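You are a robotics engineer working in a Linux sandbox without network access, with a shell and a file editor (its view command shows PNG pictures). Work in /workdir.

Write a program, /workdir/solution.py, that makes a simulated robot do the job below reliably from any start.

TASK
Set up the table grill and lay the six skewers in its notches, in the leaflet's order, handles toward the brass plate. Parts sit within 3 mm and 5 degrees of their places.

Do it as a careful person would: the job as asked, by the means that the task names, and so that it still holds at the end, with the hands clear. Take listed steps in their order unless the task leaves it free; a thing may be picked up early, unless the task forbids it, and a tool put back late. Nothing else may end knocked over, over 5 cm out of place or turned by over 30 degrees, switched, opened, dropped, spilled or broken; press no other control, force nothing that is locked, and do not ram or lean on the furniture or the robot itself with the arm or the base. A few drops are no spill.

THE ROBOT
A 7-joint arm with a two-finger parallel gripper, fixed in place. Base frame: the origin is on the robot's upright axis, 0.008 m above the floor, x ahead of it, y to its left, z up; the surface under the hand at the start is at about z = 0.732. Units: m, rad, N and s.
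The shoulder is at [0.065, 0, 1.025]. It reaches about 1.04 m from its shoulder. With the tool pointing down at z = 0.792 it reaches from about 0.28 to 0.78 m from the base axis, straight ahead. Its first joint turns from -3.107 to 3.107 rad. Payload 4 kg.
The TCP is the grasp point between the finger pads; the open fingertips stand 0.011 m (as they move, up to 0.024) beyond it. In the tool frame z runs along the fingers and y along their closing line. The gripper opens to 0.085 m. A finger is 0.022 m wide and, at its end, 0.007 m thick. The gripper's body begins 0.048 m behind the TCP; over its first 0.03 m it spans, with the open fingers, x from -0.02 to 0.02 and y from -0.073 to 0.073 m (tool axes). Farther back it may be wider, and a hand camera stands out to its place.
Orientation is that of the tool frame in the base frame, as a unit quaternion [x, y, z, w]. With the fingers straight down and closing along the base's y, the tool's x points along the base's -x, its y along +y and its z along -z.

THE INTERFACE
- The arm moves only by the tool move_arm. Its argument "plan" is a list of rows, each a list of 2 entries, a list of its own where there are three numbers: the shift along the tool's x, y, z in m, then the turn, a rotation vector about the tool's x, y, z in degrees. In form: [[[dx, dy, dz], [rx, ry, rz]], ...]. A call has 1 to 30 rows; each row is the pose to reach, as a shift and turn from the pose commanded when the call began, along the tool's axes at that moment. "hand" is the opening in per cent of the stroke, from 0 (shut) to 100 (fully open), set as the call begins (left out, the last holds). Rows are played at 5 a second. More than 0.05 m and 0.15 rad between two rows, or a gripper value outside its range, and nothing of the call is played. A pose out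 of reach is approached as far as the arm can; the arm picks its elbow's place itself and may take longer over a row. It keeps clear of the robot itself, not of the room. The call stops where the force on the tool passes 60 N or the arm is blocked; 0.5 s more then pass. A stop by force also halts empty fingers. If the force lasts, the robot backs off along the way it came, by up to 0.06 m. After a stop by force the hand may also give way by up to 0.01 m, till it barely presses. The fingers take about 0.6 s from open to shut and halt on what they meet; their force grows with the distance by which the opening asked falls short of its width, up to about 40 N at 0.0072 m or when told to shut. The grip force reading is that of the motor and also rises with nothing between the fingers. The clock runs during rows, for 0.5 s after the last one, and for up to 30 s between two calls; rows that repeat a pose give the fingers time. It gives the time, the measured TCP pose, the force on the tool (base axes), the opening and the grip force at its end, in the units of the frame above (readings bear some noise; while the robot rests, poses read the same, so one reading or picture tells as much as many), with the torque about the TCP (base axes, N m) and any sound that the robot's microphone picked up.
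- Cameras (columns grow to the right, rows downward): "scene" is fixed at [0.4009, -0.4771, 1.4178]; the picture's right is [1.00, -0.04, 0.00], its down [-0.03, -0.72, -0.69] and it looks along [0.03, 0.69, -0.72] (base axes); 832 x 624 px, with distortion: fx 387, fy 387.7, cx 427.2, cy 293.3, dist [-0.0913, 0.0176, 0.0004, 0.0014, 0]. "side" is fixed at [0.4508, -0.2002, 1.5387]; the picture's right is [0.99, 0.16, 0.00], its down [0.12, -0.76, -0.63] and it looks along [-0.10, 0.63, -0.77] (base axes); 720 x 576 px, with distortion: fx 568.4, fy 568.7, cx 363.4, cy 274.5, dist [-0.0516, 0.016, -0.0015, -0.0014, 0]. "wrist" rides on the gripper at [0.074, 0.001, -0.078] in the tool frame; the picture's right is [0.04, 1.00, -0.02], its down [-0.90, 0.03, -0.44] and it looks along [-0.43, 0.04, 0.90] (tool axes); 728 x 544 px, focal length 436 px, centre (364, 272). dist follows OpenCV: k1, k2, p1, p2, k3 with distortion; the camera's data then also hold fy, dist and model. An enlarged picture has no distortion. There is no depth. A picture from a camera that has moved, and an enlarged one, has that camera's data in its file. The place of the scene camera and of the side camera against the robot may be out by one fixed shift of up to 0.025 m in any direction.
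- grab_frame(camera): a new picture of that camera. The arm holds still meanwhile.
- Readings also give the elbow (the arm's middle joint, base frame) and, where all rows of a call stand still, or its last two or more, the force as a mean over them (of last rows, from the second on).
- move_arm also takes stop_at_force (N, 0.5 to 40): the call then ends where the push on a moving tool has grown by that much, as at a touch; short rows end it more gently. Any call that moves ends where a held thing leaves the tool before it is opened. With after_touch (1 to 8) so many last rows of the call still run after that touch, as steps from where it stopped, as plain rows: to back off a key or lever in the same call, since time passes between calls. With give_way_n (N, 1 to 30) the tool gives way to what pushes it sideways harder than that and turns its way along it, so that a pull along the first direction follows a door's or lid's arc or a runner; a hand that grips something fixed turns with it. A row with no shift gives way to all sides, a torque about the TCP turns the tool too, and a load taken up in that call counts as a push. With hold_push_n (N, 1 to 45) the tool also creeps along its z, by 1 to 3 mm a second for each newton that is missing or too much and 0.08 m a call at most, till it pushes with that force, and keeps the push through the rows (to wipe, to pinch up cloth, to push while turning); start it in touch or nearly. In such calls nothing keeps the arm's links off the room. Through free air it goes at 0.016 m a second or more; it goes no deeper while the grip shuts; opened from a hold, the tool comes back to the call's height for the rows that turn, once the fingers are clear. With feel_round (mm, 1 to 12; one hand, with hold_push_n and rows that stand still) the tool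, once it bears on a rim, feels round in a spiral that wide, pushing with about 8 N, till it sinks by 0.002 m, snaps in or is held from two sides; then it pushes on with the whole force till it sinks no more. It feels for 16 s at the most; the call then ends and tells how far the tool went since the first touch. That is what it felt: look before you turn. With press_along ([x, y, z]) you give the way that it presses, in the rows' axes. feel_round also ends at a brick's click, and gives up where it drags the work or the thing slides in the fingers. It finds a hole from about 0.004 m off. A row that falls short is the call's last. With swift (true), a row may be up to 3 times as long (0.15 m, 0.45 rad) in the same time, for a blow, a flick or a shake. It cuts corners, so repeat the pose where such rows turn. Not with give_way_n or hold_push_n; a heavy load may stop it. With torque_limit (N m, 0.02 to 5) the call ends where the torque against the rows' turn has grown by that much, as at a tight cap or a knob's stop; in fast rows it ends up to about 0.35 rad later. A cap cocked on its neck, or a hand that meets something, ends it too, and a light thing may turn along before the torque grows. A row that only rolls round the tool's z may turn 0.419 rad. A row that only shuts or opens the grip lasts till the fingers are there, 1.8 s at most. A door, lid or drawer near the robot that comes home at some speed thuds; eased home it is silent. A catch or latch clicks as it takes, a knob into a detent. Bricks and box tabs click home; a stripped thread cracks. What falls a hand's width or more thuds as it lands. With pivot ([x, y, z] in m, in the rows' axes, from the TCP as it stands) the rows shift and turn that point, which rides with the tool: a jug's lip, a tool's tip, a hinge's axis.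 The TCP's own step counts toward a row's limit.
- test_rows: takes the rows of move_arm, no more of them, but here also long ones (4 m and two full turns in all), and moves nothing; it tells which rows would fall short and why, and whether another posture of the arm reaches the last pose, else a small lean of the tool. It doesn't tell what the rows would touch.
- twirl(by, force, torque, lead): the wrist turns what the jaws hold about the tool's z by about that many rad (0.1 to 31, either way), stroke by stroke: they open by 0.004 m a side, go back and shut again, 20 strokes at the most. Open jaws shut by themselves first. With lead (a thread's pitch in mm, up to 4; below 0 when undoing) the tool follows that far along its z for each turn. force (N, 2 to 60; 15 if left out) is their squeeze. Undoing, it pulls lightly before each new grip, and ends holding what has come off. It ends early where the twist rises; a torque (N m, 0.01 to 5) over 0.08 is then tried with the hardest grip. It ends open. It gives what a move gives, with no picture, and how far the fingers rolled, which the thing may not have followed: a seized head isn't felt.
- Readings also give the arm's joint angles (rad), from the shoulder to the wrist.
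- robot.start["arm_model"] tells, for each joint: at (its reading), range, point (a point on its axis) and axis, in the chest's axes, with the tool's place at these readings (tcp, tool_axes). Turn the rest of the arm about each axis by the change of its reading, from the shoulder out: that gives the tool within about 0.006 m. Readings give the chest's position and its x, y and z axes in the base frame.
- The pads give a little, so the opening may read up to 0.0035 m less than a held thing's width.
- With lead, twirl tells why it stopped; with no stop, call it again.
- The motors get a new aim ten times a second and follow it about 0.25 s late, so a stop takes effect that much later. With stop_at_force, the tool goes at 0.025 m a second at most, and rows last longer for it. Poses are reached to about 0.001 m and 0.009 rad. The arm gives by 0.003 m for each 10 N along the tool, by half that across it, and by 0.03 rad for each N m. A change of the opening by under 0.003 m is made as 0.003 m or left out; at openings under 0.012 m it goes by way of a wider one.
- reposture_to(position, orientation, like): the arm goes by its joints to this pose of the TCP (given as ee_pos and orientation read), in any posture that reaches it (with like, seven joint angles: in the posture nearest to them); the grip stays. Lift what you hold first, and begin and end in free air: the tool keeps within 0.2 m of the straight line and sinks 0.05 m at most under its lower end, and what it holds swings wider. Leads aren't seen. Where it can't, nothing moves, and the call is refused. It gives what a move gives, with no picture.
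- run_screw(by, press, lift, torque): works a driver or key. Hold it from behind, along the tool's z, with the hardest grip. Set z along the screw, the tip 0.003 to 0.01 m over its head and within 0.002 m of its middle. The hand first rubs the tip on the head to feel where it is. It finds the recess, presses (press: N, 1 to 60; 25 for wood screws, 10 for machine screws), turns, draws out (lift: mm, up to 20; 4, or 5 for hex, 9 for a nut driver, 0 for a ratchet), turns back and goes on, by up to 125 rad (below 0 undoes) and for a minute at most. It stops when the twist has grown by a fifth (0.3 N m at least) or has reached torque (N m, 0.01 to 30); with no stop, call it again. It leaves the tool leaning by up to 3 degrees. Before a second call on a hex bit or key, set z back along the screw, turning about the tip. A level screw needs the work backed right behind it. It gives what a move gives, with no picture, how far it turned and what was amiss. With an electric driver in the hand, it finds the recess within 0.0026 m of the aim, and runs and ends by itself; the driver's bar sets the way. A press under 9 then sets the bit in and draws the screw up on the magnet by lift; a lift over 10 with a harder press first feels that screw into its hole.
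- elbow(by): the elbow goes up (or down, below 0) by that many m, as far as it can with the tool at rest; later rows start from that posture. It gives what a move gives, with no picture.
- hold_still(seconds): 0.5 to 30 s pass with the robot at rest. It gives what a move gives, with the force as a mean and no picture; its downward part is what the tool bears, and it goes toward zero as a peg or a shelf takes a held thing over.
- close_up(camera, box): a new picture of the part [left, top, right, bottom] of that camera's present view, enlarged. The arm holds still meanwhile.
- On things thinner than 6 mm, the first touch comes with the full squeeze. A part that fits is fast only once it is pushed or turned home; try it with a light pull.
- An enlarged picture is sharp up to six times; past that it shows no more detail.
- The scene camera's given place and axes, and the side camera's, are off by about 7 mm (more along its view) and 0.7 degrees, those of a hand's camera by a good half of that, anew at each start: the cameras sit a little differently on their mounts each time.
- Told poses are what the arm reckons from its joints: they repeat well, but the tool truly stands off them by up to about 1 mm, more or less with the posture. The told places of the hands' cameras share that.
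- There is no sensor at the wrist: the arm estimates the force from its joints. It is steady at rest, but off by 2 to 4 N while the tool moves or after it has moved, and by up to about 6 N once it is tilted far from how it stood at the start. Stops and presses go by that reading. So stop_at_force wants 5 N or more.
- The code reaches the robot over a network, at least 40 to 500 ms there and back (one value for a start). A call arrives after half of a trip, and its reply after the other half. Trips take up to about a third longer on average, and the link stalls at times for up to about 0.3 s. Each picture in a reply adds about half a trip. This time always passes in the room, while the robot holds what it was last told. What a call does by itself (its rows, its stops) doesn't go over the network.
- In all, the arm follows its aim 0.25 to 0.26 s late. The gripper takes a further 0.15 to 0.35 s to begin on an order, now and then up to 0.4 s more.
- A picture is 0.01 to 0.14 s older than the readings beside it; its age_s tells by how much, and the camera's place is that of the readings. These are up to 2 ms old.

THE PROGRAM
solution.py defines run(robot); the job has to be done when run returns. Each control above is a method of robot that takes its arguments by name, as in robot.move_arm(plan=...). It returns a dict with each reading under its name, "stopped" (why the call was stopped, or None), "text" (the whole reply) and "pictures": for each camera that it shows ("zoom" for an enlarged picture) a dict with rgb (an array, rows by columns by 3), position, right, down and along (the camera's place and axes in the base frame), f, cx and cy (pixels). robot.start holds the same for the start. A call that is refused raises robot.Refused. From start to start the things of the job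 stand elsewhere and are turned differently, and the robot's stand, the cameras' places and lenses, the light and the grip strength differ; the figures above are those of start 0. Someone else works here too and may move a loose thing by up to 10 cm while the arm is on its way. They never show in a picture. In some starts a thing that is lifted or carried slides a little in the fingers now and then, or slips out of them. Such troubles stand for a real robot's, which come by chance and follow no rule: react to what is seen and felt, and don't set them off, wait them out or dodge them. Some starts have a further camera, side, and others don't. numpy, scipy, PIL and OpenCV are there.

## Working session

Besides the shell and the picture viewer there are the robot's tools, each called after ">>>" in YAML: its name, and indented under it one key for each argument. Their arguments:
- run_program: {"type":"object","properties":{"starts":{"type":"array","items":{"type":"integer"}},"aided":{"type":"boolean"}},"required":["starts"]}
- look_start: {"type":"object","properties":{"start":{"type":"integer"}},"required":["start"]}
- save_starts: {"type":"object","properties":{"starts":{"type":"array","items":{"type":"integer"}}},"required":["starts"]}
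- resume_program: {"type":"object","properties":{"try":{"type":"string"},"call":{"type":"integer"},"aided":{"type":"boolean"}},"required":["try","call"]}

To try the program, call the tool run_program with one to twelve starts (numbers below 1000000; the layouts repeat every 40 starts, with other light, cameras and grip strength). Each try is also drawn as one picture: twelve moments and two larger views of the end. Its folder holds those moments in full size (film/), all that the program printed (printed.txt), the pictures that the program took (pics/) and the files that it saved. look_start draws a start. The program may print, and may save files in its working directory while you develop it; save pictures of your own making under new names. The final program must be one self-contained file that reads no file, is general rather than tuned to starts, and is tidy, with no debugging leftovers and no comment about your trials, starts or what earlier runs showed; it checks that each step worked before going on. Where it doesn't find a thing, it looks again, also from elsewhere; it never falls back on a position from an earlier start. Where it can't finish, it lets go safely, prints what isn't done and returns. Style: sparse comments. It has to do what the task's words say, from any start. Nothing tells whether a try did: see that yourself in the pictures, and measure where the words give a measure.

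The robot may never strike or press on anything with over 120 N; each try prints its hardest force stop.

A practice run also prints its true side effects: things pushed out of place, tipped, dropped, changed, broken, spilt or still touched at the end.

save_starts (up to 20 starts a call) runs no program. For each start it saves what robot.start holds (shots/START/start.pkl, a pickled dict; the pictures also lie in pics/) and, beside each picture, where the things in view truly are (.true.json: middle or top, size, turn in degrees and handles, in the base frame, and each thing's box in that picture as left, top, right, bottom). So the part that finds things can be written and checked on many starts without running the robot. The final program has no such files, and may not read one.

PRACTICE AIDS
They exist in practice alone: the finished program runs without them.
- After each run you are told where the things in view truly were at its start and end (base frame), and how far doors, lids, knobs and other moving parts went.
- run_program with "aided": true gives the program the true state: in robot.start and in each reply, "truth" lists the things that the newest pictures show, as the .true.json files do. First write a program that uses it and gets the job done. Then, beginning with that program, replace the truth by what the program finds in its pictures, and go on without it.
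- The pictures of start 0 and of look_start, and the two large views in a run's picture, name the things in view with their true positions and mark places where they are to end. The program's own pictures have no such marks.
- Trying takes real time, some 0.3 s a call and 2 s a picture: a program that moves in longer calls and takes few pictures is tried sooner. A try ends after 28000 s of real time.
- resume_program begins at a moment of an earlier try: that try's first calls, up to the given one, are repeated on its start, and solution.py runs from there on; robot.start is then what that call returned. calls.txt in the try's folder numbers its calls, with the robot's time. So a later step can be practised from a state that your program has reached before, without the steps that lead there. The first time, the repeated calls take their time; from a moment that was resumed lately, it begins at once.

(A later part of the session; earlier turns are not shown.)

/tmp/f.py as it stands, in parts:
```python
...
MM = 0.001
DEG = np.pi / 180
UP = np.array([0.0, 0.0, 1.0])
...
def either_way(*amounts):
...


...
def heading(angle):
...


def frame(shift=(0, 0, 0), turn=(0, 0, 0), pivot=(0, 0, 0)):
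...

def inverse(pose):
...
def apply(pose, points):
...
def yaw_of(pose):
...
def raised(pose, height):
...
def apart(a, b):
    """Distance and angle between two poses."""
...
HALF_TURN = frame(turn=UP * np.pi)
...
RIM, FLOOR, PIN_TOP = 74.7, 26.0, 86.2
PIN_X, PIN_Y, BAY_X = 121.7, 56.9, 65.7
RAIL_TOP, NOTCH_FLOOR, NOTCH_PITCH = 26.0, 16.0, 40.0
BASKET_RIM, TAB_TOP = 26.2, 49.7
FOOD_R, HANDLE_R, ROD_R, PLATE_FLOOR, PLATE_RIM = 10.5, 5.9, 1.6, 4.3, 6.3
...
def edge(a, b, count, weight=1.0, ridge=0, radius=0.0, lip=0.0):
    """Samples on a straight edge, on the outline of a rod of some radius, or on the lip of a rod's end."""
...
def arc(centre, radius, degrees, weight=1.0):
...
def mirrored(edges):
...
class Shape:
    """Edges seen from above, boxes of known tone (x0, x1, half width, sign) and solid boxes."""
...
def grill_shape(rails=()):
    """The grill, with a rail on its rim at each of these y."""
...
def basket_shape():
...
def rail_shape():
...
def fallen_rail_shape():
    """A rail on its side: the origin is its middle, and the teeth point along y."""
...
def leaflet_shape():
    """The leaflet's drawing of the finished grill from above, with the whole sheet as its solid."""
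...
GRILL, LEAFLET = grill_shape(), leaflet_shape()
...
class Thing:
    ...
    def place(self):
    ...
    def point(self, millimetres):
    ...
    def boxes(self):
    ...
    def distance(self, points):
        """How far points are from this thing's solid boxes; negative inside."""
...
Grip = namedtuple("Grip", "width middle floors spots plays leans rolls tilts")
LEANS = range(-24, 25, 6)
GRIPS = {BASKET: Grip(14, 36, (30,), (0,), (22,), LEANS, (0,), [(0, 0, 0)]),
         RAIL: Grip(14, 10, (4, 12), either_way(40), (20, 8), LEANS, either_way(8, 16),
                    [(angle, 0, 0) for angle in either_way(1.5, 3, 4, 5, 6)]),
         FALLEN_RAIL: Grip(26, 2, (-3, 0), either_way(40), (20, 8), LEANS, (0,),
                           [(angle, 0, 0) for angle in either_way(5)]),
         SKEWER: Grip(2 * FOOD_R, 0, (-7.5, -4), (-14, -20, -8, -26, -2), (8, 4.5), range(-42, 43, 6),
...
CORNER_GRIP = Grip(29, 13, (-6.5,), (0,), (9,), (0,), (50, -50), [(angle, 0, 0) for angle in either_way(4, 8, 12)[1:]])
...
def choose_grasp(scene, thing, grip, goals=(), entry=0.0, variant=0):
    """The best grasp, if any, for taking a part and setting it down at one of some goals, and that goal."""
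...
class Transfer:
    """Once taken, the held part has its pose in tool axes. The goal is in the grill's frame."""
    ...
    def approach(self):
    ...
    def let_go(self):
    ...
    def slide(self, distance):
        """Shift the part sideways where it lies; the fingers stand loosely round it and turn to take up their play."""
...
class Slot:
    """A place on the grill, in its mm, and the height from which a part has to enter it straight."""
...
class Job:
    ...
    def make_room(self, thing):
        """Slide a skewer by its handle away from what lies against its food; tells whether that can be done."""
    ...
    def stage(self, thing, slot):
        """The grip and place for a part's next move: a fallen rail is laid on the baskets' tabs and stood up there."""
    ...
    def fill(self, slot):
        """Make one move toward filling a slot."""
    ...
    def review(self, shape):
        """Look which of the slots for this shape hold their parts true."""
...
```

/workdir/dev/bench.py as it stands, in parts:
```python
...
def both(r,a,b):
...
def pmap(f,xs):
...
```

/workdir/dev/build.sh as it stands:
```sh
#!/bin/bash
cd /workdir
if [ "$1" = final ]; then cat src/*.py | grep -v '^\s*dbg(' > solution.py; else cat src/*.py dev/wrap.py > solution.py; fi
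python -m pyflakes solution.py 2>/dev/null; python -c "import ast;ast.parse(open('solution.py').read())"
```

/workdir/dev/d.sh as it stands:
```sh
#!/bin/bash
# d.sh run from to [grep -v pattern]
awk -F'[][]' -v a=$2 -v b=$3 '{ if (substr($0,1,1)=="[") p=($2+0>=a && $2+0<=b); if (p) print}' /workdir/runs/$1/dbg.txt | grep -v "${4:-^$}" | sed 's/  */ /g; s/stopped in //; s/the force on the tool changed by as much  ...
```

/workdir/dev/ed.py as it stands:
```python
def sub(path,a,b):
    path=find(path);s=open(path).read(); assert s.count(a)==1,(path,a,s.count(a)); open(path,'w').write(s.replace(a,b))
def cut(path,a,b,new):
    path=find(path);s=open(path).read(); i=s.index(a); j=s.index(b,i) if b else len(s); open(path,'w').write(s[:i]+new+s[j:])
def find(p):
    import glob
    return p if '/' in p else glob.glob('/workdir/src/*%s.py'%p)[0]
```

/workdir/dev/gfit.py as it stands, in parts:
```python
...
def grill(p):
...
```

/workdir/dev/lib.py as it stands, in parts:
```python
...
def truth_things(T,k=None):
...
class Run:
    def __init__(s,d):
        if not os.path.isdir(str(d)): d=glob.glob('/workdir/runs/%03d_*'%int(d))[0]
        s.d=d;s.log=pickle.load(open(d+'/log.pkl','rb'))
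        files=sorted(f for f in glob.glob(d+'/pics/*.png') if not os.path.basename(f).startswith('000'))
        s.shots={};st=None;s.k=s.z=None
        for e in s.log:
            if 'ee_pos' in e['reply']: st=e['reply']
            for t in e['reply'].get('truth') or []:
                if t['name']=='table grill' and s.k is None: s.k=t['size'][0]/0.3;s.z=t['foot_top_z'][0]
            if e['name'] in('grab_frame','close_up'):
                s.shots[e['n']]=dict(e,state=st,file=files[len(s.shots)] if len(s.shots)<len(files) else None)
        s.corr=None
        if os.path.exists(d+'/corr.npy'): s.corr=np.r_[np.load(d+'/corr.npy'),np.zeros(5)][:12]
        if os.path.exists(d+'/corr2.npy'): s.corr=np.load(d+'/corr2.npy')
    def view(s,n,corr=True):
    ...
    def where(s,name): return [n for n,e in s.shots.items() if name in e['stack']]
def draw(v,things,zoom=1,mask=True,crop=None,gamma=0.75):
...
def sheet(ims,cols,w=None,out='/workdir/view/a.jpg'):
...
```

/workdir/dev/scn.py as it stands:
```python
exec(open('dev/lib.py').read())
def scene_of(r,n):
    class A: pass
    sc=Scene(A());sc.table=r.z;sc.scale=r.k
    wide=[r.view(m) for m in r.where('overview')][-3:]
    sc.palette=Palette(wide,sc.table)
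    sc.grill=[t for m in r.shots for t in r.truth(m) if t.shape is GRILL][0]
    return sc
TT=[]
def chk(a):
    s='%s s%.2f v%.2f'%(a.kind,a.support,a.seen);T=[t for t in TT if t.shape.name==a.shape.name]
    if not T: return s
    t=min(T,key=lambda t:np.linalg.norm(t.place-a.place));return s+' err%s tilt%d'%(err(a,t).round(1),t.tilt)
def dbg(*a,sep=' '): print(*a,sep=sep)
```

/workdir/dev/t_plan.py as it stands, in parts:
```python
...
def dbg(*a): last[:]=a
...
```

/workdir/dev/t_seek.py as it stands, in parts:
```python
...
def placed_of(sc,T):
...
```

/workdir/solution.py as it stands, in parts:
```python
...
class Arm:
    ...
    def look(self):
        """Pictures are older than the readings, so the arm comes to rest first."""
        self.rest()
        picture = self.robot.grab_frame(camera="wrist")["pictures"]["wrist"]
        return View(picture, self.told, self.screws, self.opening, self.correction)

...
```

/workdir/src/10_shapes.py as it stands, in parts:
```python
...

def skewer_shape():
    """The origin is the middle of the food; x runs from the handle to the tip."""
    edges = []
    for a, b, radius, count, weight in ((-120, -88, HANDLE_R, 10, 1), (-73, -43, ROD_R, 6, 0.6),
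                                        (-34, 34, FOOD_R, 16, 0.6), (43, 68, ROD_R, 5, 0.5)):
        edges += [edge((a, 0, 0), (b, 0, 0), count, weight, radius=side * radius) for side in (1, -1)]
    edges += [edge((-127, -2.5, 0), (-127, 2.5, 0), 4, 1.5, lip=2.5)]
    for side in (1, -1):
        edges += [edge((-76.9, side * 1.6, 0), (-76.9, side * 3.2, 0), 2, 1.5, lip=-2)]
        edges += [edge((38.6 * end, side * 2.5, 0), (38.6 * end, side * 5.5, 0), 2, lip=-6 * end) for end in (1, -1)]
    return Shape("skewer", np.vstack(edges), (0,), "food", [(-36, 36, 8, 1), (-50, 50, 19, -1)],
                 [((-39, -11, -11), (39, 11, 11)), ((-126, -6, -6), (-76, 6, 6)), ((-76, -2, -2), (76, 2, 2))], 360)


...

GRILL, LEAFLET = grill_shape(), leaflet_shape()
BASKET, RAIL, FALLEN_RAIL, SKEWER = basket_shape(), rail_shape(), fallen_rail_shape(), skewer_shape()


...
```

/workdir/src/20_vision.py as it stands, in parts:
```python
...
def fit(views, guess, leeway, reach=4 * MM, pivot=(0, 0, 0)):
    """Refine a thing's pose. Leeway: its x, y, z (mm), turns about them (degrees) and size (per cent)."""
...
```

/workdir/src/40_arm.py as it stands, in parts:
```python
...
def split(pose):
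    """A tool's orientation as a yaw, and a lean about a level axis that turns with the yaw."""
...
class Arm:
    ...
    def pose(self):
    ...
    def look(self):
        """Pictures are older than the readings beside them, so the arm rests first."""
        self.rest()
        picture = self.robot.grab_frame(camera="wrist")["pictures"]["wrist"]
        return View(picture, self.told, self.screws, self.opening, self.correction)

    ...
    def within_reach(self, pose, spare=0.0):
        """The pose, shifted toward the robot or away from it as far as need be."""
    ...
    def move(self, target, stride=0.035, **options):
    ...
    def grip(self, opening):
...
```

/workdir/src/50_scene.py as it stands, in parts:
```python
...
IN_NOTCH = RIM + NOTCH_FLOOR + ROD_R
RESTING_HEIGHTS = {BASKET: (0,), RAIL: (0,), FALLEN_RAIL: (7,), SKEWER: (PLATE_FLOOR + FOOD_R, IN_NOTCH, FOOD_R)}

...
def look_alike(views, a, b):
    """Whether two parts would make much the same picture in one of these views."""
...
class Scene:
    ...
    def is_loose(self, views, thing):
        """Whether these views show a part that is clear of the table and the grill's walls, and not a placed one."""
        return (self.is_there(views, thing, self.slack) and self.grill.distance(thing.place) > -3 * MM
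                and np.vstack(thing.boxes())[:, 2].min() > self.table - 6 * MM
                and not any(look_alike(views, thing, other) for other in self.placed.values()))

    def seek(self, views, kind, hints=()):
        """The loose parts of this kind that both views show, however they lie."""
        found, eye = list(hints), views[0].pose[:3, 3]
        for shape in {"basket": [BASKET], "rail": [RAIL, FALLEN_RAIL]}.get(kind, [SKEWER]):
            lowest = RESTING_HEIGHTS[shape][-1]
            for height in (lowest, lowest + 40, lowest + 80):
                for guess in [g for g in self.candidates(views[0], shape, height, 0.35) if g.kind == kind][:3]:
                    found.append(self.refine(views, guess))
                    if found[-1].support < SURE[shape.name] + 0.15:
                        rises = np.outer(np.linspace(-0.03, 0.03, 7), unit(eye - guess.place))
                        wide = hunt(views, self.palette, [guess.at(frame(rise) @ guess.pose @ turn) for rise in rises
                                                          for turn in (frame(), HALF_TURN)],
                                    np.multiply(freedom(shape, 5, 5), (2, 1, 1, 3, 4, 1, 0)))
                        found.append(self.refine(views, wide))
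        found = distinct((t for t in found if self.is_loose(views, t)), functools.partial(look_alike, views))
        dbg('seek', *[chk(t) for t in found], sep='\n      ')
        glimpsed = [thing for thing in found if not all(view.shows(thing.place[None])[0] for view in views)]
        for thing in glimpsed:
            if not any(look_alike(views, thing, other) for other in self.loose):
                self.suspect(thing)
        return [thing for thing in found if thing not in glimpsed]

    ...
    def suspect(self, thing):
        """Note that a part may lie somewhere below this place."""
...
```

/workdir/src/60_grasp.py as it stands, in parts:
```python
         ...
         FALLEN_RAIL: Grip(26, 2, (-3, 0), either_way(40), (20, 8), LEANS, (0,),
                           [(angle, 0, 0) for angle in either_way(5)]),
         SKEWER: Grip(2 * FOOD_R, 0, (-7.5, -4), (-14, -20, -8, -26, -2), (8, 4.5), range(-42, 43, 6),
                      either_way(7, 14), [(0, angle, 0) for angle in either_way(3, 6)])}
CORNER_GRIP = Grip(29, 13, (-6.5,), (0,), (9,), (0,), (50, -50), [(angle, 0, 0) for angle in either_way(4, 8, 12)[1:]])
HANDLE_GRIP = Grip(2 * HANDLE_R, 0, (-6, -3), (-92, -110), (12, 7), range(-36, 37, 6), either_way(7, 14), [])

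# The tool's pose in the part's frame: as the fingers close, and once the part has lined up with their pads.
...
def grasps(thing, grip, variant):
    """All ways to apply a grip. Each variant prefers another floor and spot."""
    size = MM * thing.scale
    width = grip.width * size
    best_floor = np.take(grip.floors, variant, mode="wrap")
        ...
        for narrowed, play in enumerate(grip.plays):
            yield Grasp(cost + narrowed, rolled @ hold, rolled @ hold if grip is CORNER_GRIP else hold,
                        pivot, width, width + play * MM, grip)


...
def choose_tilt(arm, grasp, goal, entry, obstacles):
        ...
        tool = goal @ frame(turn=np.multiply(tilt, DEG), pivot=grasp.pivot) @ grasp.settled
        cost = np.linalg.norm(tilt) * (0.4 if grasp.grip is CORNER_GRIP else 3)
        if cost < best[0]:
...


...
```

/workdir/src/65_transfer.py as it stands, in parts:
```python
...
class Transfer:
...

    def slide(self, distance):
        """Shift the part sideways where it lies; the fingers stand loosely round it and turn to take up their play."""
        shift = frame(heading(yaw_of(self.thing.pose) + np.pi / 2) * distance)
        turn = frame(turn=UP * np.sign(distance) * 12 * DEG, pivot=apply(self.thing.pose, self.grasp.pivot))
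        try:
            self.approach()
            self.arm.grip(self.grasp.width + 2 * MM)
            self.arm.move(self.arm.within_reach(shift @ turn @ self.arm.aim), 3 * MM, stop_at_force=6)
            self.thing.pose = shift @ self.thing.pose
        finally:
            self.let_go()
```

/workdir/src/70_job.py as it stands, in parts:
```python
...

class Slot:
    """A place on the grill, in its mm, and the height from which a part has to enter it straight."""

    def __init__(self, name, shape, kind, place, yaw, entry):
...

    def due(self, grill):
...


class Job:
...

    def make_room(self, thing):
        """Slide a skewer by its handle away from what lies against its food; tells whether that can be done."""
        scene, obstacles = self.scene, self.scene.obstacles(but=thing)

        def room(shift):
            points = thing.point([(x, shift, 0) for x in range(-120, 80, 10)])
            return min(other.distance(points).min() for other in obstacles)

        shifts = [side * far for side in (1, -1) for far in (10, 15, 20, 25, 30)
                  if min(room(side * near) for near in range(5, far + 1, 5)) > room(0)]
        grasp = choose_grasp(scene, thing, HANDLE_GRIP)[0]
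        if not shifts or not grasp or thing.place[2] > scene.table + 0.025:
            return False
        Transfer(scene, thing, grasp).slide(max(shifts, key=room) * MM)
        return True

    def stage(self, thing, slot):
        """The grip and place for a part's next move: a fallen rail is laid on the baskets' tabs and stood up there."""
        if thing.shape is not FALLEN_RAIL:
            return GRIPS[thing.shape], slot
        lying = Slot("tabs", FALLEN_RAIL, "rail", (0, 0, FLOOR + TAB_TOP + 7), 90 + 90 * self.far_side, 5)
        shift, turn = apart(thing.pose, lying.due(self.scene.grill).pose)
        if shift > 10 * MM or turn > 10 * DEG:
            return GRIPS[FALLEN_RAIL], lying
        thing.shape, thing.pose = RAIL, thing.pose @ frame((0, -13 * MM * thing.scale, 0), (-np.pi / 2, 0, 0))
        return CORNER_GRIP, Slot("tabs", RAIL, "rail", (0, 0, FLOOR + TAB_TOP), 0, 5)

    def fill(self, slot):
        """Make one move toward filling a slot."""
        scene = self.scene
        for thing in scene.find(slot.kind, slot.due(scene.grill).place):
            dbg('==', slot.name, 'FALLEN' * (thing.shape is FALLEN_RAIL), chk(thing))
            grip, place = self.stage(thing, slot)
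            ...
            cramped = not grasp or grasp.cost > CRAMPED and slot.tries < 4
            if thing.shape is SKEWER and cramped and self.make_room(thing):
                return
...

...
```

```bash
cd /workdir && cat > /tmp/e.py <<'E'
exec(open('dev/ed.py').read())
sub('arm','Pictures are older than the readings beside them, so the arm rests first.','Pictures are older than the readings, so the arm comes to rest first.')
sub('shapes','def skewer_shape():','''def upturned_rail_shape():
    """A rail on its teeth shows a plain bar with two holes."""
    top = RAIL_TOP
    edges = [arc(np.array([PIN_X, 0, top]), 3.5, range(15, 180, 30)), edge((131, 0, top), (131, 6, top), 3, 1.5),
             edge((0, 7, top), (130, 7, top), 22)]
    return Shape("rail", mirrored(edges), (top,), "grey", [(-113, 113, 6, 1), (-113, 113, 16, -1)],
                 [((-131, -7, 0), (131, 7, top))], 180)


def skewer_shape():''')
sub('shapes','''GRILL, LEAFLET = grill_shape(), leaflet_shape()
BASKET, RAIL, FALLEN_RAIL, SKEWER = basket_shape(), rail_shape(), fallen_rail_shape(), skewer_shape()
''','''GRILL, LEAFLET, BASKET, SKEWER = grill_shape(), leaflet_shape(), basket_shape(), skewer_shape()
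RAIL, FALLEN_RAIL, UPTURNED_RAIL = rail_shape(), fallen_rail_shape(), upturned_rail_shape()
''')
sub('scene','''RESTING_HEIGHTS = {BASKET: (0,), RAIL: (0,), FALLEN_RAIL: (7,), SKEWER: (PLATE_FLOOR + FOOD_R, IN_NOTCH, FOOD_R)}''',
'''RESTING_HEIGHTS = {BASKET: (0,), RAIL: (0,), FALLEN_RAIL: (7,), UPTURNED_RAIL: (0,),
                   SKEWER: (PLATE_FLOOR + FOOD_R, IN_NOTCH, FOOD_R)}''')
sub('scene','"rail": [RAIL, FALLEN_RAIL]}','"rail": [RAIL, FALLEN_RAIL, UPTURNED_RAIL]}')
E
python /tmp/e.py
cat > dev/t_up.py <<'E'
exec(open('dev/t_seek.py').read().split('def one')[0])
N={RAIL:'up',FALLEN_RAIL:'side',UPTURNED_RAIL:'UPTURNED'}
def one(job):
    d,a,b=job;r=Run(d);sc=scene_of(r,b);T=both(r,a,b);TT[:]=T;sc.placed=placed_of(sc,T);sc.slack=float(os.environ.get('SLACK',0))
    views=[r.view(a),r.view(b)];allf=[];ref=sc.refine
    def refine(v,g): t=ref(v,g);allf.append(t);return t
    sc.refine=refine
    F=sc.seek(views,'rail')
    L=[t for i,t in enumerate(T) if t.kind=='rail' and i not in sc.placed]
    ok=[t for t in allf if t.seen>0.7 and sc.grill.distance(t.place)>-3*MM and np.vstack(t.boxes())[:,2].min()>sc.table-6*MM and not any(look_alike(views,t,o) for o in sc.placed.values())]
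    best=' '.join('%s %.2f'%(N[s],max([t.support for t in ok if t.shape is s],default=0)) for s in N)
    return '%s %d true%s found%s | %s'%(d[5:],b,[t.tilt for t in L],[(N[f.shape],round(float(f.support),2),round(float(f.place[2]-sc.table)*1e3)) for f in F],best)
jobs=[]
for arg in sys.argv[1:]:
    d,lo,hi,step=arg.split(':');r=Run('runs/'+d)
    ns=[n for n in r.where('look_twice') if r.shots[n]['name']=='grab_frame']
    jobs+=[('runs/'+d,a,b) for a,b in [p for p in zip(ns[::2],ns[1::2]) if int(lo)<=p[1]<=int(hi)][::int(step)]]
print('\n'.join(pmap(one,jobs)))
E
nproc; time python dev/t_up.py 036_start162:110:330:1
```

```text
2
036_start162 112 true[0, 0] found[('up', 0.93, 2)] | up 0.93 side 0.64 UPTURNED 0.65
036_start162 144 true[0] found[] | up 0.40 side 0.41 UPTURNED 0.61
036_start162 151 true[0] found[('up', 0.88, 2)] | up 0.88 side 0.48 UPTURNED 0.64
036_start162 179 true[90] found[] | up 0.42 side 0.31 UPTURNED 0.63
036_start162 186 true[90] found[('side', 0.98, 9)] | up 0.36 side 0.98 UPTURNED 0.49
036_start162 192 true[90] found[('side', 0.98, 9)] | up 0.36 side 0.98 UPTURNED 0.49
036_start162 223 true[90] found[('side', 0.93, 82)] | up 0.41 side 0.93 UPTURNED 0.62
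036_start162 230 true[90] found[('side', 0.97, 83)] | up 0.49 side 0.97 UPTURNED 0.61
036_start162 258 true[177] found[('UPTURNED', 0.98, 59)] | up 0.00 side 0.27 UPTURNED 0.98
036_start162 265 true[177] found[('UPTURNED', 0.95, 59)] | up 0.00 side 0.00 UPTURNED 0.95
036_start162 271 true[177] found[] | up 0.35 side 0.39 UPTURNED 0.45
036_start162 277 true[177] found[] | up 0.48 side 0.34 UPTURNED 0.82
036_start162 283 true[177] found[] | up 0.32 side 0.37 UPTURNED 0.44
036_start162 289 true[177] found[] | up 0.35 side 0.36 UPTURNED 0.44
036_start162 295 true[177] found[] | up 0.23 side 0.24 UPTURNED 0.29
036_start162 301 true[177] found[] | up 0.30 side 0.32 UPTURNED 0.42
036_start162 307 true[177] found[] | up 0.33 side 0.33 UPTURNED 0.41
036_start162 313 true[177] found[] | up 0.31 side 0.28 UPTURNED 0.45
036_start162 319 true[177] found[] | up 0.36 side 0.37 UPTURNED 0.40
036_start162 325 true[177] found[] | up 0.35 side 0.48 UPTURNED 0.62
real	4m6.578s
user	7m43.821s
sys	0m18.011s
```

```bash
cd /workdir && cat > /tmp/e.py <<'E'
exec(open('dev/ed.py').read())
sub('shapes','3.5, range(15, 180, 30)), edge((131, 0, top), (131, 6, top), 3, 1.5),\n             edge((0, 7, top), (130, 7, top), 22)]','3.5, range(15, 180, 30)), edge((131, 0, top), (131, 6, top), 3, 1.5),\n             edge((0, 7, top), (130, 7, top), 22, 0.6)]')
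E
python /tmp/e.py; grep -H "examine rail s0\.[5-8]" runs/0{14,19,20,21,24,25,26,27,32,36}*/dbg.txt | awk '{print $1,$4,$NF}' | sort -k2 | head -30
```

```text
runs/036_start88/dbg.txt:[150] s0.61 0.1]
runs/032_start1026/dbg.txt:[144] s0.63 0.4]
runs/020_start52/dbg.txt:[114] s0.67 -0.4]
runs/014_start72/dbg.txt:[113] s0.74 ]
runs/019_start43/dbg.txt:[114] s0.77 0.1]
runs/019_start72/dbg.txt:[82] s0.77 ]
runs/014_start72/dbg.txt:[159] s0.78 ]
runs/021_start66/dbg.txt:[109] s0.79 -0.3]
runs/019_start43/dbg.txt:[85] s0.79 0.2]
runs/027_start72/dbg.txt:[133] s0.80 -0.2]
runs/019_start49/dbg.txt:[159] s0.81 -0.2]
runs/014_start49/dbg.txt:[104] s0.81 -0.4]
runs/014_start62/dbg.txt:[127] s0.81 0.1]
runs/014_start49/dbg.txt:[78] s0.81 0.2]
runs/036_start117/dbg.txt:[213] s0.82 -0.5]
runs/019_start54/dbg.txt:[109] s0.82 0.5]
runs/014_start54/dbg.txt:[81] s0.83 -0.2]
runs/025_start88/dbg.txt:[131] s0.83 0.1]
runs/019_start49/dbg.txt:[85] s0.83 0.3]
runs/025_start117/dbg.txt:[108] s0.83 0.3]
runs/014_start54/dbg.txt:[110] s0.83 0.5]
runs/032_start1001/dbg.txt:[107] s0.83 0.5]
runs/027_start72/dbg.txt:[229] s0.84 -0.3]
runs/036_start120/dbg.txt:[160] s0.84 -0.5]
runs/036_start162/dbg.txt:[151] s0.84 0.1]
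runs/036_start88/dbg.txt:[156] s0.84 0.1]
runs/026_start117/dbg.txt:[109] s0.84 0.4]
runs/014_start74/dbg.txt:[81] s0.85 -0.2]
runs/020_start63/dbg.txt:[159] s0.85 0.2]
runs/036_start117/dbg.txt:[167] s0.85 0.4]
```

```bash
cd /workdir && export OMP_NUM_THREADS=1 OPENBLAS_NUM_THREADS=1; time python dev/t_up.py 036_start162:140:152:1 036_start162:255:280:1 036_start88:150:156:1 032_start1026:144:144:1 020_start52:114:114:1 014_start72:113:113:1 014_start72:159:159:1 019_start43:114:114:1 019_start72:82:82:1 021_start66:109:109:1 019_start43:85:85:1 027_start72:133:133:1 019_start49:159:159:1
```

```text
036_start162 144 true[0] found[] | up 0.40 side 0.41 UPTURNED 0.53
036_start162 151 true[0] found[('up', 0.88, 2)] | up 0.88 side 0.48 UPTURNED 0.61
036_start162 258 true[177] found[('UPTURNED', 0.98, 59)] | up 0.00 side 0.27 UPTURNED 0.98
036_start162 265 true[177] found[('UPTURNED', 0.94, 59)] | up 0.00 side 0.00 UPTURNED 0.94
036_start162 271 true[177] found[] | up 0.35 side 0.39 UPTURNED 0.44
036_start162 277 true[177] found[] | up 0.48 side 0.34 UPTURNED 0.42
036_start88 150 true[0] found[('up', 0.85, 0)] | up 0.85 side 0.55 UPTURNED 0.64
036_start88 156 true[0] found[('up', 0.85, 0)] | up 0.85 side 0.55 UPTURNED 0.58
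032_start1026 144 true[0] found[('up', 0.92, 1)] | up 0.92 side 0.62 UPTURNED 0.75
020_start52 114 true[0] found[('up', 0.93, 0)] | up 0.93 side 0.51 UPTURNED 0.70
014_start72 113 true[0, 0] found[('up', 0.88, 0), ('up', 0.86, 0)] | up 0.88 side 0.54 UPTURNED 0.66
014_start72 159 true[0] found[('up', 0.89, 0)] | up 0.89 side 0.47 UPTURNED 0.53
019_start43 114 true[0] found[('up', 0.87, 2)] | up 0.87 side 0.52 UPTURNED 0.74
019_start72 82 true[0, 0] found[('up', 0.88, 0), ('up', 0.88, 0)] | up 0.88 side 0.49 UPTURNED 0.67
021_start66 109 true[0, 0] found[('up', 0.84, 1), ('up', 0.77, 1)] | up 0.84 side 0.52 UPTURNED 0.62
019_start43 85 true[0, 0] found[('up', 0.9, 2)] | up 0.90 side 0.50 UPTURNED 0.65
027_start72 133 true[0, 0] found[('up', 0.92, 2), ('up', 0.92, 2)] | up 0.92 side 0.40 UPTURNED 0.57
019_start49 159 true[0] found[('up', 0.95, 0)] | up 0.95 side 0.38 UPTURNED 0.59
real	3m55.410s
user	7m23.569s
sys	0m17.675s
```

```bash
cd /workdir && cat > /tmp/e.py <<'E'
exec(open('dev/ed.py').read())
sub('grasp','''                           [(angle, 0, 0) for angle in either_way(5)]),
''','''                           [(angle, 0, 0) for angle in either_way(5)]),
         UPTURNED_RAIL: Grip(14, 16, (8, 16, 20), either_way(40), (20, 8, 4), LEANS, either_way(8, 16),
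                             [(angle, 0, 0) for angle in either_way(3)]),
''')
cut('grasp','CORNER_GRIP = Grip(','HANDLE_GRIP =','''CORNER_TILTS = [(angle, 0, 0) for angle in either_way(4, 8, 12)[1:]]
CORNER_GRIPS = {RAIL: Grip(29, 13, (-6.5,), (0,), (9,), (0,), (50, -50), CORNER_TILTS),
                FALLEN_RAIL: Grip(29, 0, (-19,), (0,), (9,), (0,), (40, -40, 46, -46), CORNER_TILTS)}
''')
sub('grasp','if grip is CORNER_GRIP else hold','if grip.tilts is CORNER_TILTS else hold')
sub('grasp','if grasp.grip is CORNER_GRIP else 3','if grasp.grip.tilts is CORNER_TILTS else 3')
cut('job','    def stage(self','    def fill(','''    def stage(self, thing, slot):
        """The grip and place for a part's next move: a tipped rail is rolled upright on the baskets' tabs."""
        rests = {shape: Slot("tabs", shape, "rail", (0, 0, FLOOR + TAB_TOP + RESTING_HEIGHTS[shape][0]),
                             90 + 90 * self.far_side, 5) for shape in (RAIL, *ROLLS)}
        if thing.shape not in ROLLS:
            return GRIPS[thing.shape], slot
        shift, turn = np.min([apart(thing.pose, goal) for goal in rests[thing.shape].goals(self.scene.grill)], axis=0)
        if shift > 10 * MM or turn > 10 * DEG:
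            return GRIPS[thing.shape], rests[thing.shape]
        if thing.pose[:3, 1] @ thing.place > 0:
            thing.pose = thing.pose @ HALF_TURN
        thing.shape, origin = ROLLS[thing.shape]
        thing.pose = thing.pose @ frame(np.multiply(origin, MM * thing.scale), (-np.pi / 2, 0, 0))
        return CORNER_GRIPS[thing.shape], rests[thing.shape]

''')
E
python /tmp/e.py
```

```text
(no output)
```

```bash
cd /workdir && cat > /tmp/e.py <<'E'
exec(open('dev/ed.py').read())
cut('job','    def stage(self','    def fill(','''    def on_tabs(self, shape, facing):
        """The place on the baskets' tabs for a rail whose y points toward the robot (1) or away from it (-1)."""
        height = FLOOR + TAB_TOP + RESTING_HEIGHTS[shape][0]
        return Slot("tabs", shape, "rail", (0, 0, height), 90 + 90 * facing * self.far_side, 5)

    def stage(self, thing, slot):
        """The grip and place for a part's next move: a tipped rail is laid on the tabs and rolled upright there."""
        if thing.shape not in ROLLED:
            return GRIPS[thing.shape], slot
        if thing.shape is UPTURNED_RAIL and thing.pose[:2, 1] @ thing.place[:2] > 0:
            thing.pose = thing.pose @ HALF_TURN
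        ready = self.on_tabs(thing.shape, 1)
        shift, turn = apart(thing.pose, ready.due(self.scene.grill).pose)
        if shift > 10 * MM or turn > 10 * DEG:
            return GRIPS[thing.shape], ready
        thing.shape, origin = ROLLED[thing.shape]
        thing.pose = thing.pose @ frame(np.multiply(origin, MM * thing.scale), (-np.pi / 2, 0, 0))
        return CORNER_GRIPS[thing.shape], self.on_tabs(thing.shape, -1)

''')
sub('job','''

class Slot:''','''# What a tipped rail becomes by a quarter turn about its length, and where that shape's origin lies.
ROLLED = {UPTURNED_RAIL: (FALLEN_RAIL, (0, 0, 13)), FALLEN_RAIL: (RAIL, (0, -13, 0))}


class Slot:''')
sub('scene','''                and np.vstack(thing.boxes())[:, 2].min() > self.table - 6 * MM
''','''                and np.vstack(thing.boxes())[:, 2].min() > self.table - 6 * MM and thing.pose[2, 2] > 0.3
''')
E
python /tmp/e.py; sed -n 1,12p src/70_job.py
cat > /tmp/t.py <<'E'
exec(open('dev/t_seek.py').read().split('def one')[0])
r=Run('runs/036_start162');sc=scene_of(r,258);T=both(r,254,258);sc.placed=placed_of(sc,T)
views=[r.view(254),r.view(258)];sc.grill.shape=grill_shape([PIN_Y*np.sign(sc.grill.pose[:2,1]@sc.grill.place[:2])]);sc.grill=fit(views,sc.grill,(3,3,3,0,0,1,0))
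F=sc.seek(views,'rail');d=inverse(sc.grill.pose)@F[0].pose;print(sc.scale,apply(inverse(sc.grill.pose),F[0].point([(-131,0,26),(0,0,26),(131,0,26)]))/MM/sc.scale)
sheet([draw(v,F,1) for v in views],2)
E
python /tmp/t.py
```

```text
# ---------------------------------------------------------------- the job

SEATED = {BASKET: (4, 4, 3, 2, 2, 2, 0), RAIL: (4, 4, 4, 0, 2, 2, 0), SKEWER: (4, 4, 0, 0, 0, 2, 0)}
# What a tipped rail becomes by a quarter turn about its length, and where that shape's origin lies.
ROLLED = {UPTURNED_RAIL: (FALLEN_RAIL, (0, 0, 13)), FALLEN_RAIL: (RAIL, (0, -13, 0))}


class Slot:
    """A place on the grill, in its mm, and the height from which a part has to enter it straight."""

0.97 [[ 128.82264854   38.48525711   77.3262397 ]
 [  -1.99017961   37.68865622   84.28105228]
 [-132.80300776   36.89205533   91.23586485]]
```

View /workdir/view/a.jpg

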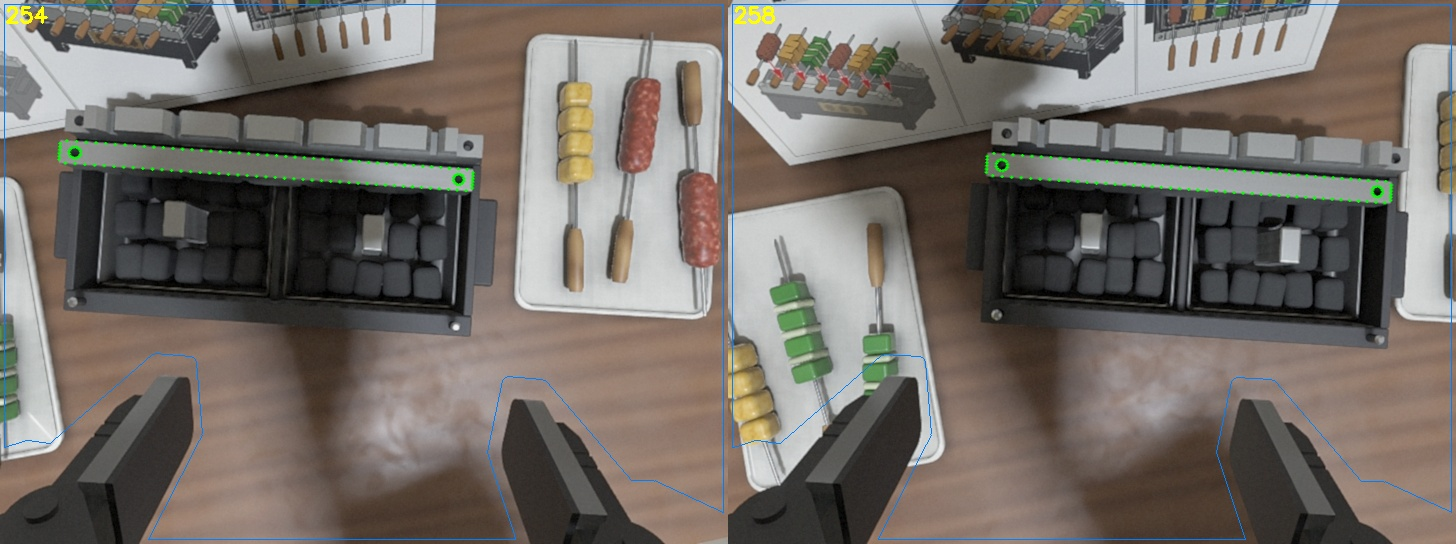

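```bash
cd /workdir && cat > /tmp/e.py <<'E'
exec(open('dev/ed.py').read())
sub('grasp','''HANDLE_GRIP = Grip(2 * HANDLE_R, 0, (-6, -3), (-92, -110), (12, 7), range(-36, 37, 6), either_way(7, 14), [])
''','''SLIDING_GRIPS = {shape: Grip(0, top, (top,), either_way(40), (0,), LEANS, either_way(8, 16), [])
                 for shape, top in ((RAIL, RAIL_TOP), (FALLEN_RAIL, 7), (UPTURNED_RAIL, RAIL_TOP))}
SLIDING_GRIPS[SKEWER] = Grip(2 * HANDLE_R, 0, (-6, -3), (-92, -110), (12, 7), range(-36, 37, 6), either_way(7, 14), [])
''')
cut('transfer','    def slide(self',None,'''    def slide(self, distance):
        """Shift the part sideways where it lies: a skewer between loose fingers, a rail under shut ones."""
        arm, thing = self.arm, self.thing
        shift = frame(heading(yaw_of(thing.pose) + np.pi / 2) * distance)
        try:
            self.approach()
            if thing.shape is SKEWER:
                take_up_play = frame(turn=UP * np.sign(distance) * 12 * DEG, pivot=apply(thing.pose, self.grasp.pivot))
                arm.grip(self.grasp.width + 2 * MM)
                arm.move(arm.within_reach(shift @ take_up_play @ arm.aim), 3 * MM, stop_at_force=6)
            else:
                arm.move(raised(arm.aim, -5 * MM), MM, stop_at_force=7)
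                arm.move(arm.within_reach(shift @ raised(arm.pose, -2.5 * MM)), 2 * MM, stop_at_force=20)
            thing.pose = shift @ thing.pose
        finally:
            self.let_go()
''')
cut('job','    def make_room(self','    def on_tabs','''    def make_room(self, thing):
        """Slide a long part away from what lies against it; tells whether that can be done."""
        scene, obstacles = self.scene, self.scene.obstacles(but=thing)

        def room(shift):
            points = thing.point([(x, shift, GRIPS[thing.shape].middle) for x in range(-110, 80, 10)])
            return min(other.distance(points).min() for other in obstacles)

        shifts = [side * far for side in (1, -1) for far in range(8, 31, 2)
                  if min(room(side * near) for near in range(4, far + 1, 2)) > room(0)]
        grasp = choose_grasp(scene, thing, SLIDING_GRIPS[thing.shape])[0]
        if not shifts or not grasp or thing.shape is SKEWER and thing.place[2] > scene.table + 0.025:
            return False
        dbg('slide', max(shifts, key=room))
        Transfer(scene, thing, grasp).slide(max(shifts, key=room) * MM)
        return True

''')
sub('job','if thing.shape is SKEWER and cramped and self.make_room(thing):','if cramped and thing.shape in SLIDING_GRIPS and self.make_room(thing):')
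E
python /tmp/e.py
cat > dev/resume_rail2.py <<'E'

_prep = Job.prepare
def _prepare(self):
    _prep(self)
    for s in self.slots[:3]: s.tries = 1
    self.scene.placed[self.slots[2]] = self.slots[2].due(self.scene.grill)
    for s in self.slots[:2]: self.scene.placed[s] = s.due(self.scene.grill)
    self.review(RAIL)
    self.scene.suspect(self.slots[2].due(self.scene.grill))
    self.slots = self.slots[:4]
Job.prepare = _prepare
E
sed -i 's/CORNER_GRIP,Slot("tabs", RAIL, "rail", (0, 0, FLOOR + TAB_TOP), 0, 5))+.\].)/CORNER_GRIPS[RAIL],job.on_tabs(RAIL,-1))+"]")\n            u=job.on_tabs(UPTURNED_RAIL,1).due(sc.grill);out.append("{"+tryit(job,u,*job.stage(u,slot))+"}%.0f"%allg[-1][5])/' dev/t_plan.py; time python dev/t_plan.py 0 2 5 8 10 13 16 19 20 23 24 27 | cut -c1-160
```

```text
[[  0.1   1.6   3.7   4.6  11.1]
 [ -6.    0.   -0.    6.   12. ]
 [  4.5   4.5   4.5   8.    8. ]
 [-18.7 -13.6 -13.3 -13.   -7.7]
 [-13.9   0.    0.    0.    7. ]]
real	1m45.602s
user	1m45.626s
sys	0m0.059s
```

```bash
cd /workdir && dev/build.sh && cat dev/resume_rail2.py >> solution.py && sed -n '256,262p' runs/036_start162/calls.txt | cut -c1-120
```

```text
256 417.0 s move_arm
257 418.2 s hold_still
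258 418.3 s grab_frame
259 418.5 s close_up
260 420.7 s move_arm
261 421.9 s hold_still
262 422.0 s grab_frame
```

>>> resume_program:
  try: "036_start162"
  call: 258
  aided: true

```text
start 162: the program ran to its end; ended at 1003 s after 319 calls; force stops 0; side effects: none; picture: runs/037_start162/film.png
truly, at the start (base frame, m): table grill middle [0.494, 0.422, 0.788], turned -72.0 degrees; charcoal basket middle [0.159, 0.517, 0.77], turned -40.0 degrees; charcoal basket middle [0.49, 0.037, 0.77], turned 22.0 degrees; notched rail middle [0.317, 0.216, 0.758], turned -59.0 degrees; notched rail middle [0.345, 0.295, 0.758], turned -67.0 degrees; mince skewer middle [0.651, 0.196, 0.76], turned -76.0 degrees; chicken skewer middle [0.286, 0.697, 0.76], turned 132.0 degrees; pepper skewer middle [0.336, 0.6, 0.76], turned 115.0 degrees; mince skewer middle [0.646, 0.142, 0.76], turned 115.0 degrees; chicken skewer middle [0.628, 0.236, 0.76], turned -68.0 degrees; pepper skewer middle [0.308, 0.646, 0.76], turned -52.0 degrees; oblong plate middle [0.636, 0.198, 0.748], turned -71.0 degrees; oblong plate middle [0.326, 0.647, 0.748], turned -58.0 degrees
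truly, at the end (base frame, m): table grill middle [0.494, 0.422, 0.788], turned -72.0 degrees; charcoal basket middle [0.475, 0.482, 0.795], turned -72.0 degrees; charcoal basket middle [0.515, 0.361, 0.795], turned 108.0 degrees; notched rail middle [0.442, 0.405, 0.831], turned -72.0 degrees; notched rail middle [0.547, 0.439, 0.831], turned -72.0 degrees; mince skewer middle [0.651, 0.196, 0.76], turned -76.0 degrees; chicken skewer middle [0.286, 0.697, 0.76], turned 132.0 degrees; pepper skewer middle [0.336, 0.6, 0.76], turned 115.0 degrees; mince skewer middle [0.646, 0.142, 0.76], turned 115.0 degrees; chicken skewer middle [0.628, 0.236, 0.76], turned -68.0 degrees; pepper skewer middle [0.308, 0.646, 0.76], turned -52.0 degrees; grill leaflet middle [0.636, 0.599, 0.878], turned -58.0 degrees; oblong plate middle [0.326, 0.647, 0.748], turned -58.0 degrees
The grill is set up and the six skewers lie in its notches.
real 433 s, cpu 146 s, 319 calls
```

```bash
cd /workdir && dev/d.sh 037_start162 35 330 'grill grill\|review rail\|still there\|gap'
```

```text
[52] calib 496 [ 1.3 1.6 -10. 4.3 -5. 0.2 0.3 -2.8 -2.5 -0.7 0.9 0.6] [(0.39), (0.38), (0.64), (0.64)] grill s0.63 v1.00 err[-0.2 0.6 2. 0.2]
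[52] brass 0.7658730158730159 1.0 [0.14 0.58 0.69 0.76]
[52] loose
 chicken s0.82 v1.00 err[ 0.9 0.8 1.4 -0.2]
 chicken s0.82 v1.00 err[-1.6 -0.5 1.4 -0.4]
 basket s0.81 v1.00 err[ -5.9 8.1 -24. 0.2]
 mince s0.78 v1.00 err[1.9 0.2 1.4 0. ]
 pepper s0.76 v1.00 err[ 1.9 0.5 1.4 -0.1]
 mince s0.76 v1.00 err[ 0.2 -0.1 1.4 -0.2]
 pepper s0.72 v1.00 err[-1.1 -0.5 1.4 -0.2]
[52] leaflet [(0.27), (0.67), (0.61), (0.23)] 0.8546243435852401 0.4064313823692639 ['mmm', 'ccc', 'pp', 'mm', 'cc', 'pp']
[65] examine rail s0.32 v1.00 err[ 7.3 -20.9 -49. -0.9] tilt177
[65] seek
 rail s0.94 v1.00 err[ 1.3 -0.5 8. -0.3] tilt177
[71] examine rail s0.90 v1.00 err[ 0.9 -0.5 7.8 -0.3] tilt177
[71] == rail 2 rail s0.90 v1.00 err[ 0.9 -0.5 7.8 -0.3] tilt177
[71] grasp cost 67.3 yaw -1 [ -6. -16.] [42. 9. 46.] 18
[71] grasp cost 5.6 yaw 0 [-6. -8.] [ 3. 4. 51.] 0
[71] slide 8
[95] examine rail s0.38 v1.00 err[ 1.3 6.5 12. 1.4] tilt177
[95] seek
 rail s0.92 v1.00 err[1. 0.1 8.1 0.5] tilt177
 rail s0.74 v1.00 err[ 9.6 88.8 27.8 0.2] tilt177
[95] == rail 2 rail s0.92 v1.00 err[1. 0.1 8.1 0.5] tilt177
[95] grasp cost 57.0 yaw -1 [ -6. -16.] [ 3. 9. 46.] 18
[95] grasp cost 4.7 yaw 0 [0. 0.] [ 0. 0. 50.] 0
[95] slide 8
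[131] examine rail s0.48 v1.00 err[14.9 79.4 32.2 -1.9] tilt177
[131] seek
[137] examine rail s0.41 v1.00 err[ 20.3 81. -49. -1.9] tilt177
[137] seek
[143] examine rail s0.93 v1.00 err[ 1.6 0.3 7.7 -0.2] tilt177
[143] == rail 2 rail s0.93 v1.00 err[ 1.6 0.3 7.7 -0.2] tilt177
[143] grasp cost 11.3 yaw 0 [-6. -8.] [ 3. 4. 46.] 18
[151] width 0.0137 34.1 [ 0.8 -0.3 0.2]
[155] in hand [-0. -0.4 0.1] [ 0. -0.1 -0.2] rail s0.91 v0.23 err[ 0.5 -2.1 2.1 0.3] tilt172 33.8
[159] SLID 0.94 0.96
[159] in hand [ 0. 0.1 -1.6] [-0. -0.4 -0.1] rail s0.96 v0.23 err[ 0.2 -1.8 0.7 0.2] tilt172 33.9
[164] down [[0.5, 0.3, -0.4], [0.5, -0.7, -0.4]] slant 6
[179] examine rail s0.96 v1.00 err[ 0.8 -0.1 1.5 0.2] tilt180
[179] == rail 2 rail s0.96 v1.00 err[ 0.8 -0.1 1.5 0.2] tilt180
[179] grasp cost 12.9 yaw 0 [ 0. 46.] [ 0. -10. 10.] 37
[187] width 0.0269 34.6 [0.5 0. 0.3]
[192] in hand [ 0. -0.1 -0.4] [ 0. 0.1 -0.1] rail s0.89 v0.47 err[-1.4 -0.4 10.2 0.2] tilt99 34.3
[196] in hand [ 0.1 -0.3 0. ] [-0. -0.1 -0.1] rail s0.97 v0.47 err[-1.8 -0.6 9.5 0.1] tilt99 34.2
[200] down [[0.1, 0.7, -0.0], [0.1, 0.3, 1.1]] slant 38
[215] examine rail s0.97 v1.00 err[-0.5 -0.4 8.2 -0.1] tilt90
[215] == rail 2 FALLEN rail s0.97 v1.00 err[-0.5 -0.4 8.2 -0.1] tilt90
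[215] grasp cost 0.3 yaw 0 [0. 0.] [ 0. 0. 21.] 45
[223] width 0.0252 34.2 [-0.6 0.5 0.5]
[227] in hand [-0.5 -0.3 0.5] [-0. -0.1 -0.2] rail s0.95 v0.44 err[ 0.4 -0.6 8.4 0.1] tilt90 33.8
[231] in hand [ 0.2 -0. -0.1] [-0. -0. -0.] rail s0.97 v0.44 err[ 0. -0.4 8.3 0.1] tilt90 33.9
[236] down [[0.5, -0.3, -0.4], [0.5, -0.2, 1.1]] slant 0
[251] examine rail s0.96 v1.00 err[0.4 0.4 8.4 0.2] tilt90
[251] == rail 2 FALLEN rail s0.96 v1.00 err[0.4 0.4 8.4 0.2] tilt90
[251] grasp cost 11.4 yaw 180 [ 0. 50.] [ 0. -10. 21.] 37
[259] width 0.0277 34.0 [-1. 0.2 0.1]
[264] in hand [-0. -0.2 0.1] [0.1 0.6 0.4] rail s0.80 v0.36 err[-1.7 -2.4 4.2 0.6] tilt7 33.3
[268] in hand [ 0.6 0.7 -0.3] [ 0.1 -0.4 -0.4] rail s0.91 v0.35 err[-0.2 -1.4 4.5 0.2] tilt6 33.6
[271] down [[-0.0, 1.4, 1.5], [-0.0, 0.9, 0.3]] slant 42
[286] examine rail s0.87 v1.00 err[-0.6 0.2 1.8 0.2]
[286] == rail 2 rail s0.87 v1.00 err[-0.6 0.2 1.8 0.2]
[286] grasp cost 0.2 yaw 180 [0. 0.] [ 0. 0. 28.] 34
[294] width 0.0137 34.0 [ 1.1 -0.3 0.6]
[298] in hand [ 0.2 0.5 -0.9] [-0. 0.2 -0.1] rail s0.92 v0.31 err[-0.8 0.5 1.8 0.1] 33.7
[302] in hand [ 0.2 0.3 -0.2] [-0. 0. -0.] rail s0.94 v0.31 err[-0.3 1.3 2. 0.1] 34.0
[307] down [[-0.5, 0.3, 0.8], [-0.5, 0.3, -0.6]] slant 0
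[309] in hand [ 0.3 -0.5 0.1] [ 0. -0.1 0.1] rail s0.92 v0.31 err[-0.4 0.7 1.9 0.2] 33.7
```

```bash
cd /workdir && export OMP_NUM_THREADS=1 OPENBLAS_NUM_THREADS=1; cat > /tmp/t.py <<'E'
exec(open('dev/t_seek.py').read().split('def one')[0])
r=Run('runs/037_start162');sc=scene_of(r,95)
for e in r.log:
    if 'slide' in e['stack'] and e['name']=='move_arm':
        q=e['reply'];T=[t for t in truth_things(q.get('truth'),r.k) if t.kind=='rail' and t.tilt>100]
        print(e['n'],e['stack'][-3:-1],(apply(inverse(sc.grill.pose),q['ee_pos'])*1e3).round(1),q['force'],q['width'],[(apply(inverse(sc.grill.pose),t.place)*1e3).round() for t in T],(q['stopped'] or '')[:30])
T=both(r,92,95);sc.placed=placed_of(sc,T)
views=[r.view(92),r.view(95)];sc.grill.shape=grill_shape([PIN_Y*np.sign(sc.grill.pose[:2,1]@sc.grill.place[:2])]);sc.grill=fit(views,sc.grill,(3,3,3,0,0,1,0));sc.table=sc.grill.place[2]
sc.slack=0.08
F=sc.seek(views,'rail')
for f in F: print(f.support,f.shape is UPTURNED_RAIL,(apply(inverse(sc.grill.pose),f.point([(-131,0,26),(0,0,26),(131,0,26)]))/MM/sc.scale).round(1).tolist())
E
python /tmp/t.py
```

```text
72 ['approach', 'grip'] [ -4.4 -68.1 223.8] [1.2, -0.9, 0.9] 0.0 [array([-3., 37., 51.])] 
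73 ['approach', 'go'] [ -3.2  27.9 147.1] [0.8, -1.2, 0.5] 0.0 [array([-3., 37., 51.])] 
76 ['approach', 'move'] [ -1.8  33.  107.6] [1.6, -0.7, 2.3] 0.0 [array([-3., 37., 51.])] 
79 ['slide', 'move'] [ -2.   33.  107.1] [0.3, -2.2, 8.1] 0.0 [array([-3., 37., 51.])] 
80 ['slide', 'move'] [ -1.6  26.  106.1] [1.6, -1.0, 4.4] 0.0 [array([-3., 37., 51.])] 
81 ['release', 'grip'] [ -1.5  25.9 106.1] [1.5, -1.1, 4.2] 0.0 [array([-3., 37., 51.])] 
82 ['let_go', 'move'] [ -3.5  19.9 139.2] [1.3, -1.0, 1.0] 0.0 [array([-3., 37., 51.])] 
96 ['approach', 'grip'] [ -5.1  43.7 223.3] [1.3, -1.8, 0.6] 0.0 [array([-3., 37., 51.])] 
97 ['approach', 'go'] [  2.8  36.3 146.7] [1.0, 0.5, 1.3] 0.0 [array([-3., 37., 51.])] 
100 ['approach', 'move'] [  0.4  36.1 106.7] [0.8, -0.3, 0.8] 0.0 [array([-3., 37., 51.])] 
103 ['slide', 'move'] [  0.3  36.1 105.6] [-0.3, -2.1, 6.9] 0.0 [array([-3., 37., 51.])] 
104 ['slide', 'move'] [  0.6  29.4 105.8] [3.0, 0.0, 3.1] 0.0 [array([-2., 30., 51.])] 
105 ['release', 'grip'] [  0.6  29.4 105.8] [3.1, 0.1, 3.2] 0.0 [array([-2., 30., 51.])] 
106 ['let_go', 'move'] [  2.3  28.2 138.2] [0.9, -0.8, -1.3] 0.0 [array([-2., 30., 51.])] 
```

```bash
cd /workdir && export OMP_NUM_THREADS=1 OPENBLAS_NUM_THREADS=1; ls runs/037_start162/pics | head -8; ls runs/037_start162/pics/*.png | wc -l; python - <<'E'
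exec(open('dev/lib.py').read())
r=Run('runs/037_start162');print(len(r.shots))
E
```

```text
294_wrist.json
294_wrist.png
298_wrist.json
298_wrist.png
302_wrist.json
302_wrist.png
305_wrist.json
305_wrist.png
82
81
```

```bash
cd /workdir && export OMP_NUM_THREADS=1 OPENBLAS_NUM_THREADS=1; python - <<'E'
exec(open('dev/ed.py').read())
sub('dev/lib.py',"        s.shots={};","        files=files[-sum(e['name'] in('grab_frame','close_up') for e in s.log):]\n        s.shots={};")
E
python /tmp/t.py | tail -4; python dev/t_up.py 037_start162:55:290:2
```

```text
105 ['release', 'grip'] [  0.6  29.4 105.8] [3.1, 0.1, 3.2] 0.0 [array([-2., 30., 51.])] 
106 ['let_go', 'move'] [  2.3  28.2 138.2] [0.9, -0.8, -1.3] 0.0 [array([-2., 30., 51.])] 
0.9464060193441624 True [[-132.7, 36.9, 91.3], [-1.9, 37.2, 84.4], [128.9, 37.5, 77.4]]
0.7421852611888695 True [[118.7, -54.3, 104.1], [-12.3, -54.0, 104.5], [-143.3, -53.7, 104.9]]
037_start162 59 true[177] found[('UPTURNED', 0.97, 59)] | up 0.44 side 0.00 UPTURNED 0.97
037_start162 71 true[177] found[] | up 0.00 side 0.40 UPTURNED 0.39
037_start162 95 true[177] found[('UPTURNED', 0.95, 60), ('UPTURNED', 0.74, 79)] | up 0.43 side 0.26 UPTURNED 0.95
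037_start162 119 true[177] found[] | up 0.00 side 0.00 UPTURNED 0.61
037_start162 131 true[177] found[] | up 0.00 side 0.00 UPTURNED 0.67
037_start162 143 true[177] found[('UPTURNED', 0.72, 79)] | up 0.43 side 0.48 UPTURNED 0.72
037_start162 179 true[180] found[('UPTURNED', 0.98, 76)] | up 0.48 side 0.35 UPTURNED 0.98
037_start162 215 true[90] found[('side', 0.97, 83)] | up 0.49 side 0.97 UPTURNED 0.61
037_start162 251 true[90] found[('side', 0.96, 83)] | up 0.48 side 0.96 UPTURNED 0.62
037_start162 286 true[0] found[('up', 0.91, 76)] | up 0.91 side 0.41 UPTURNED 0.65
```

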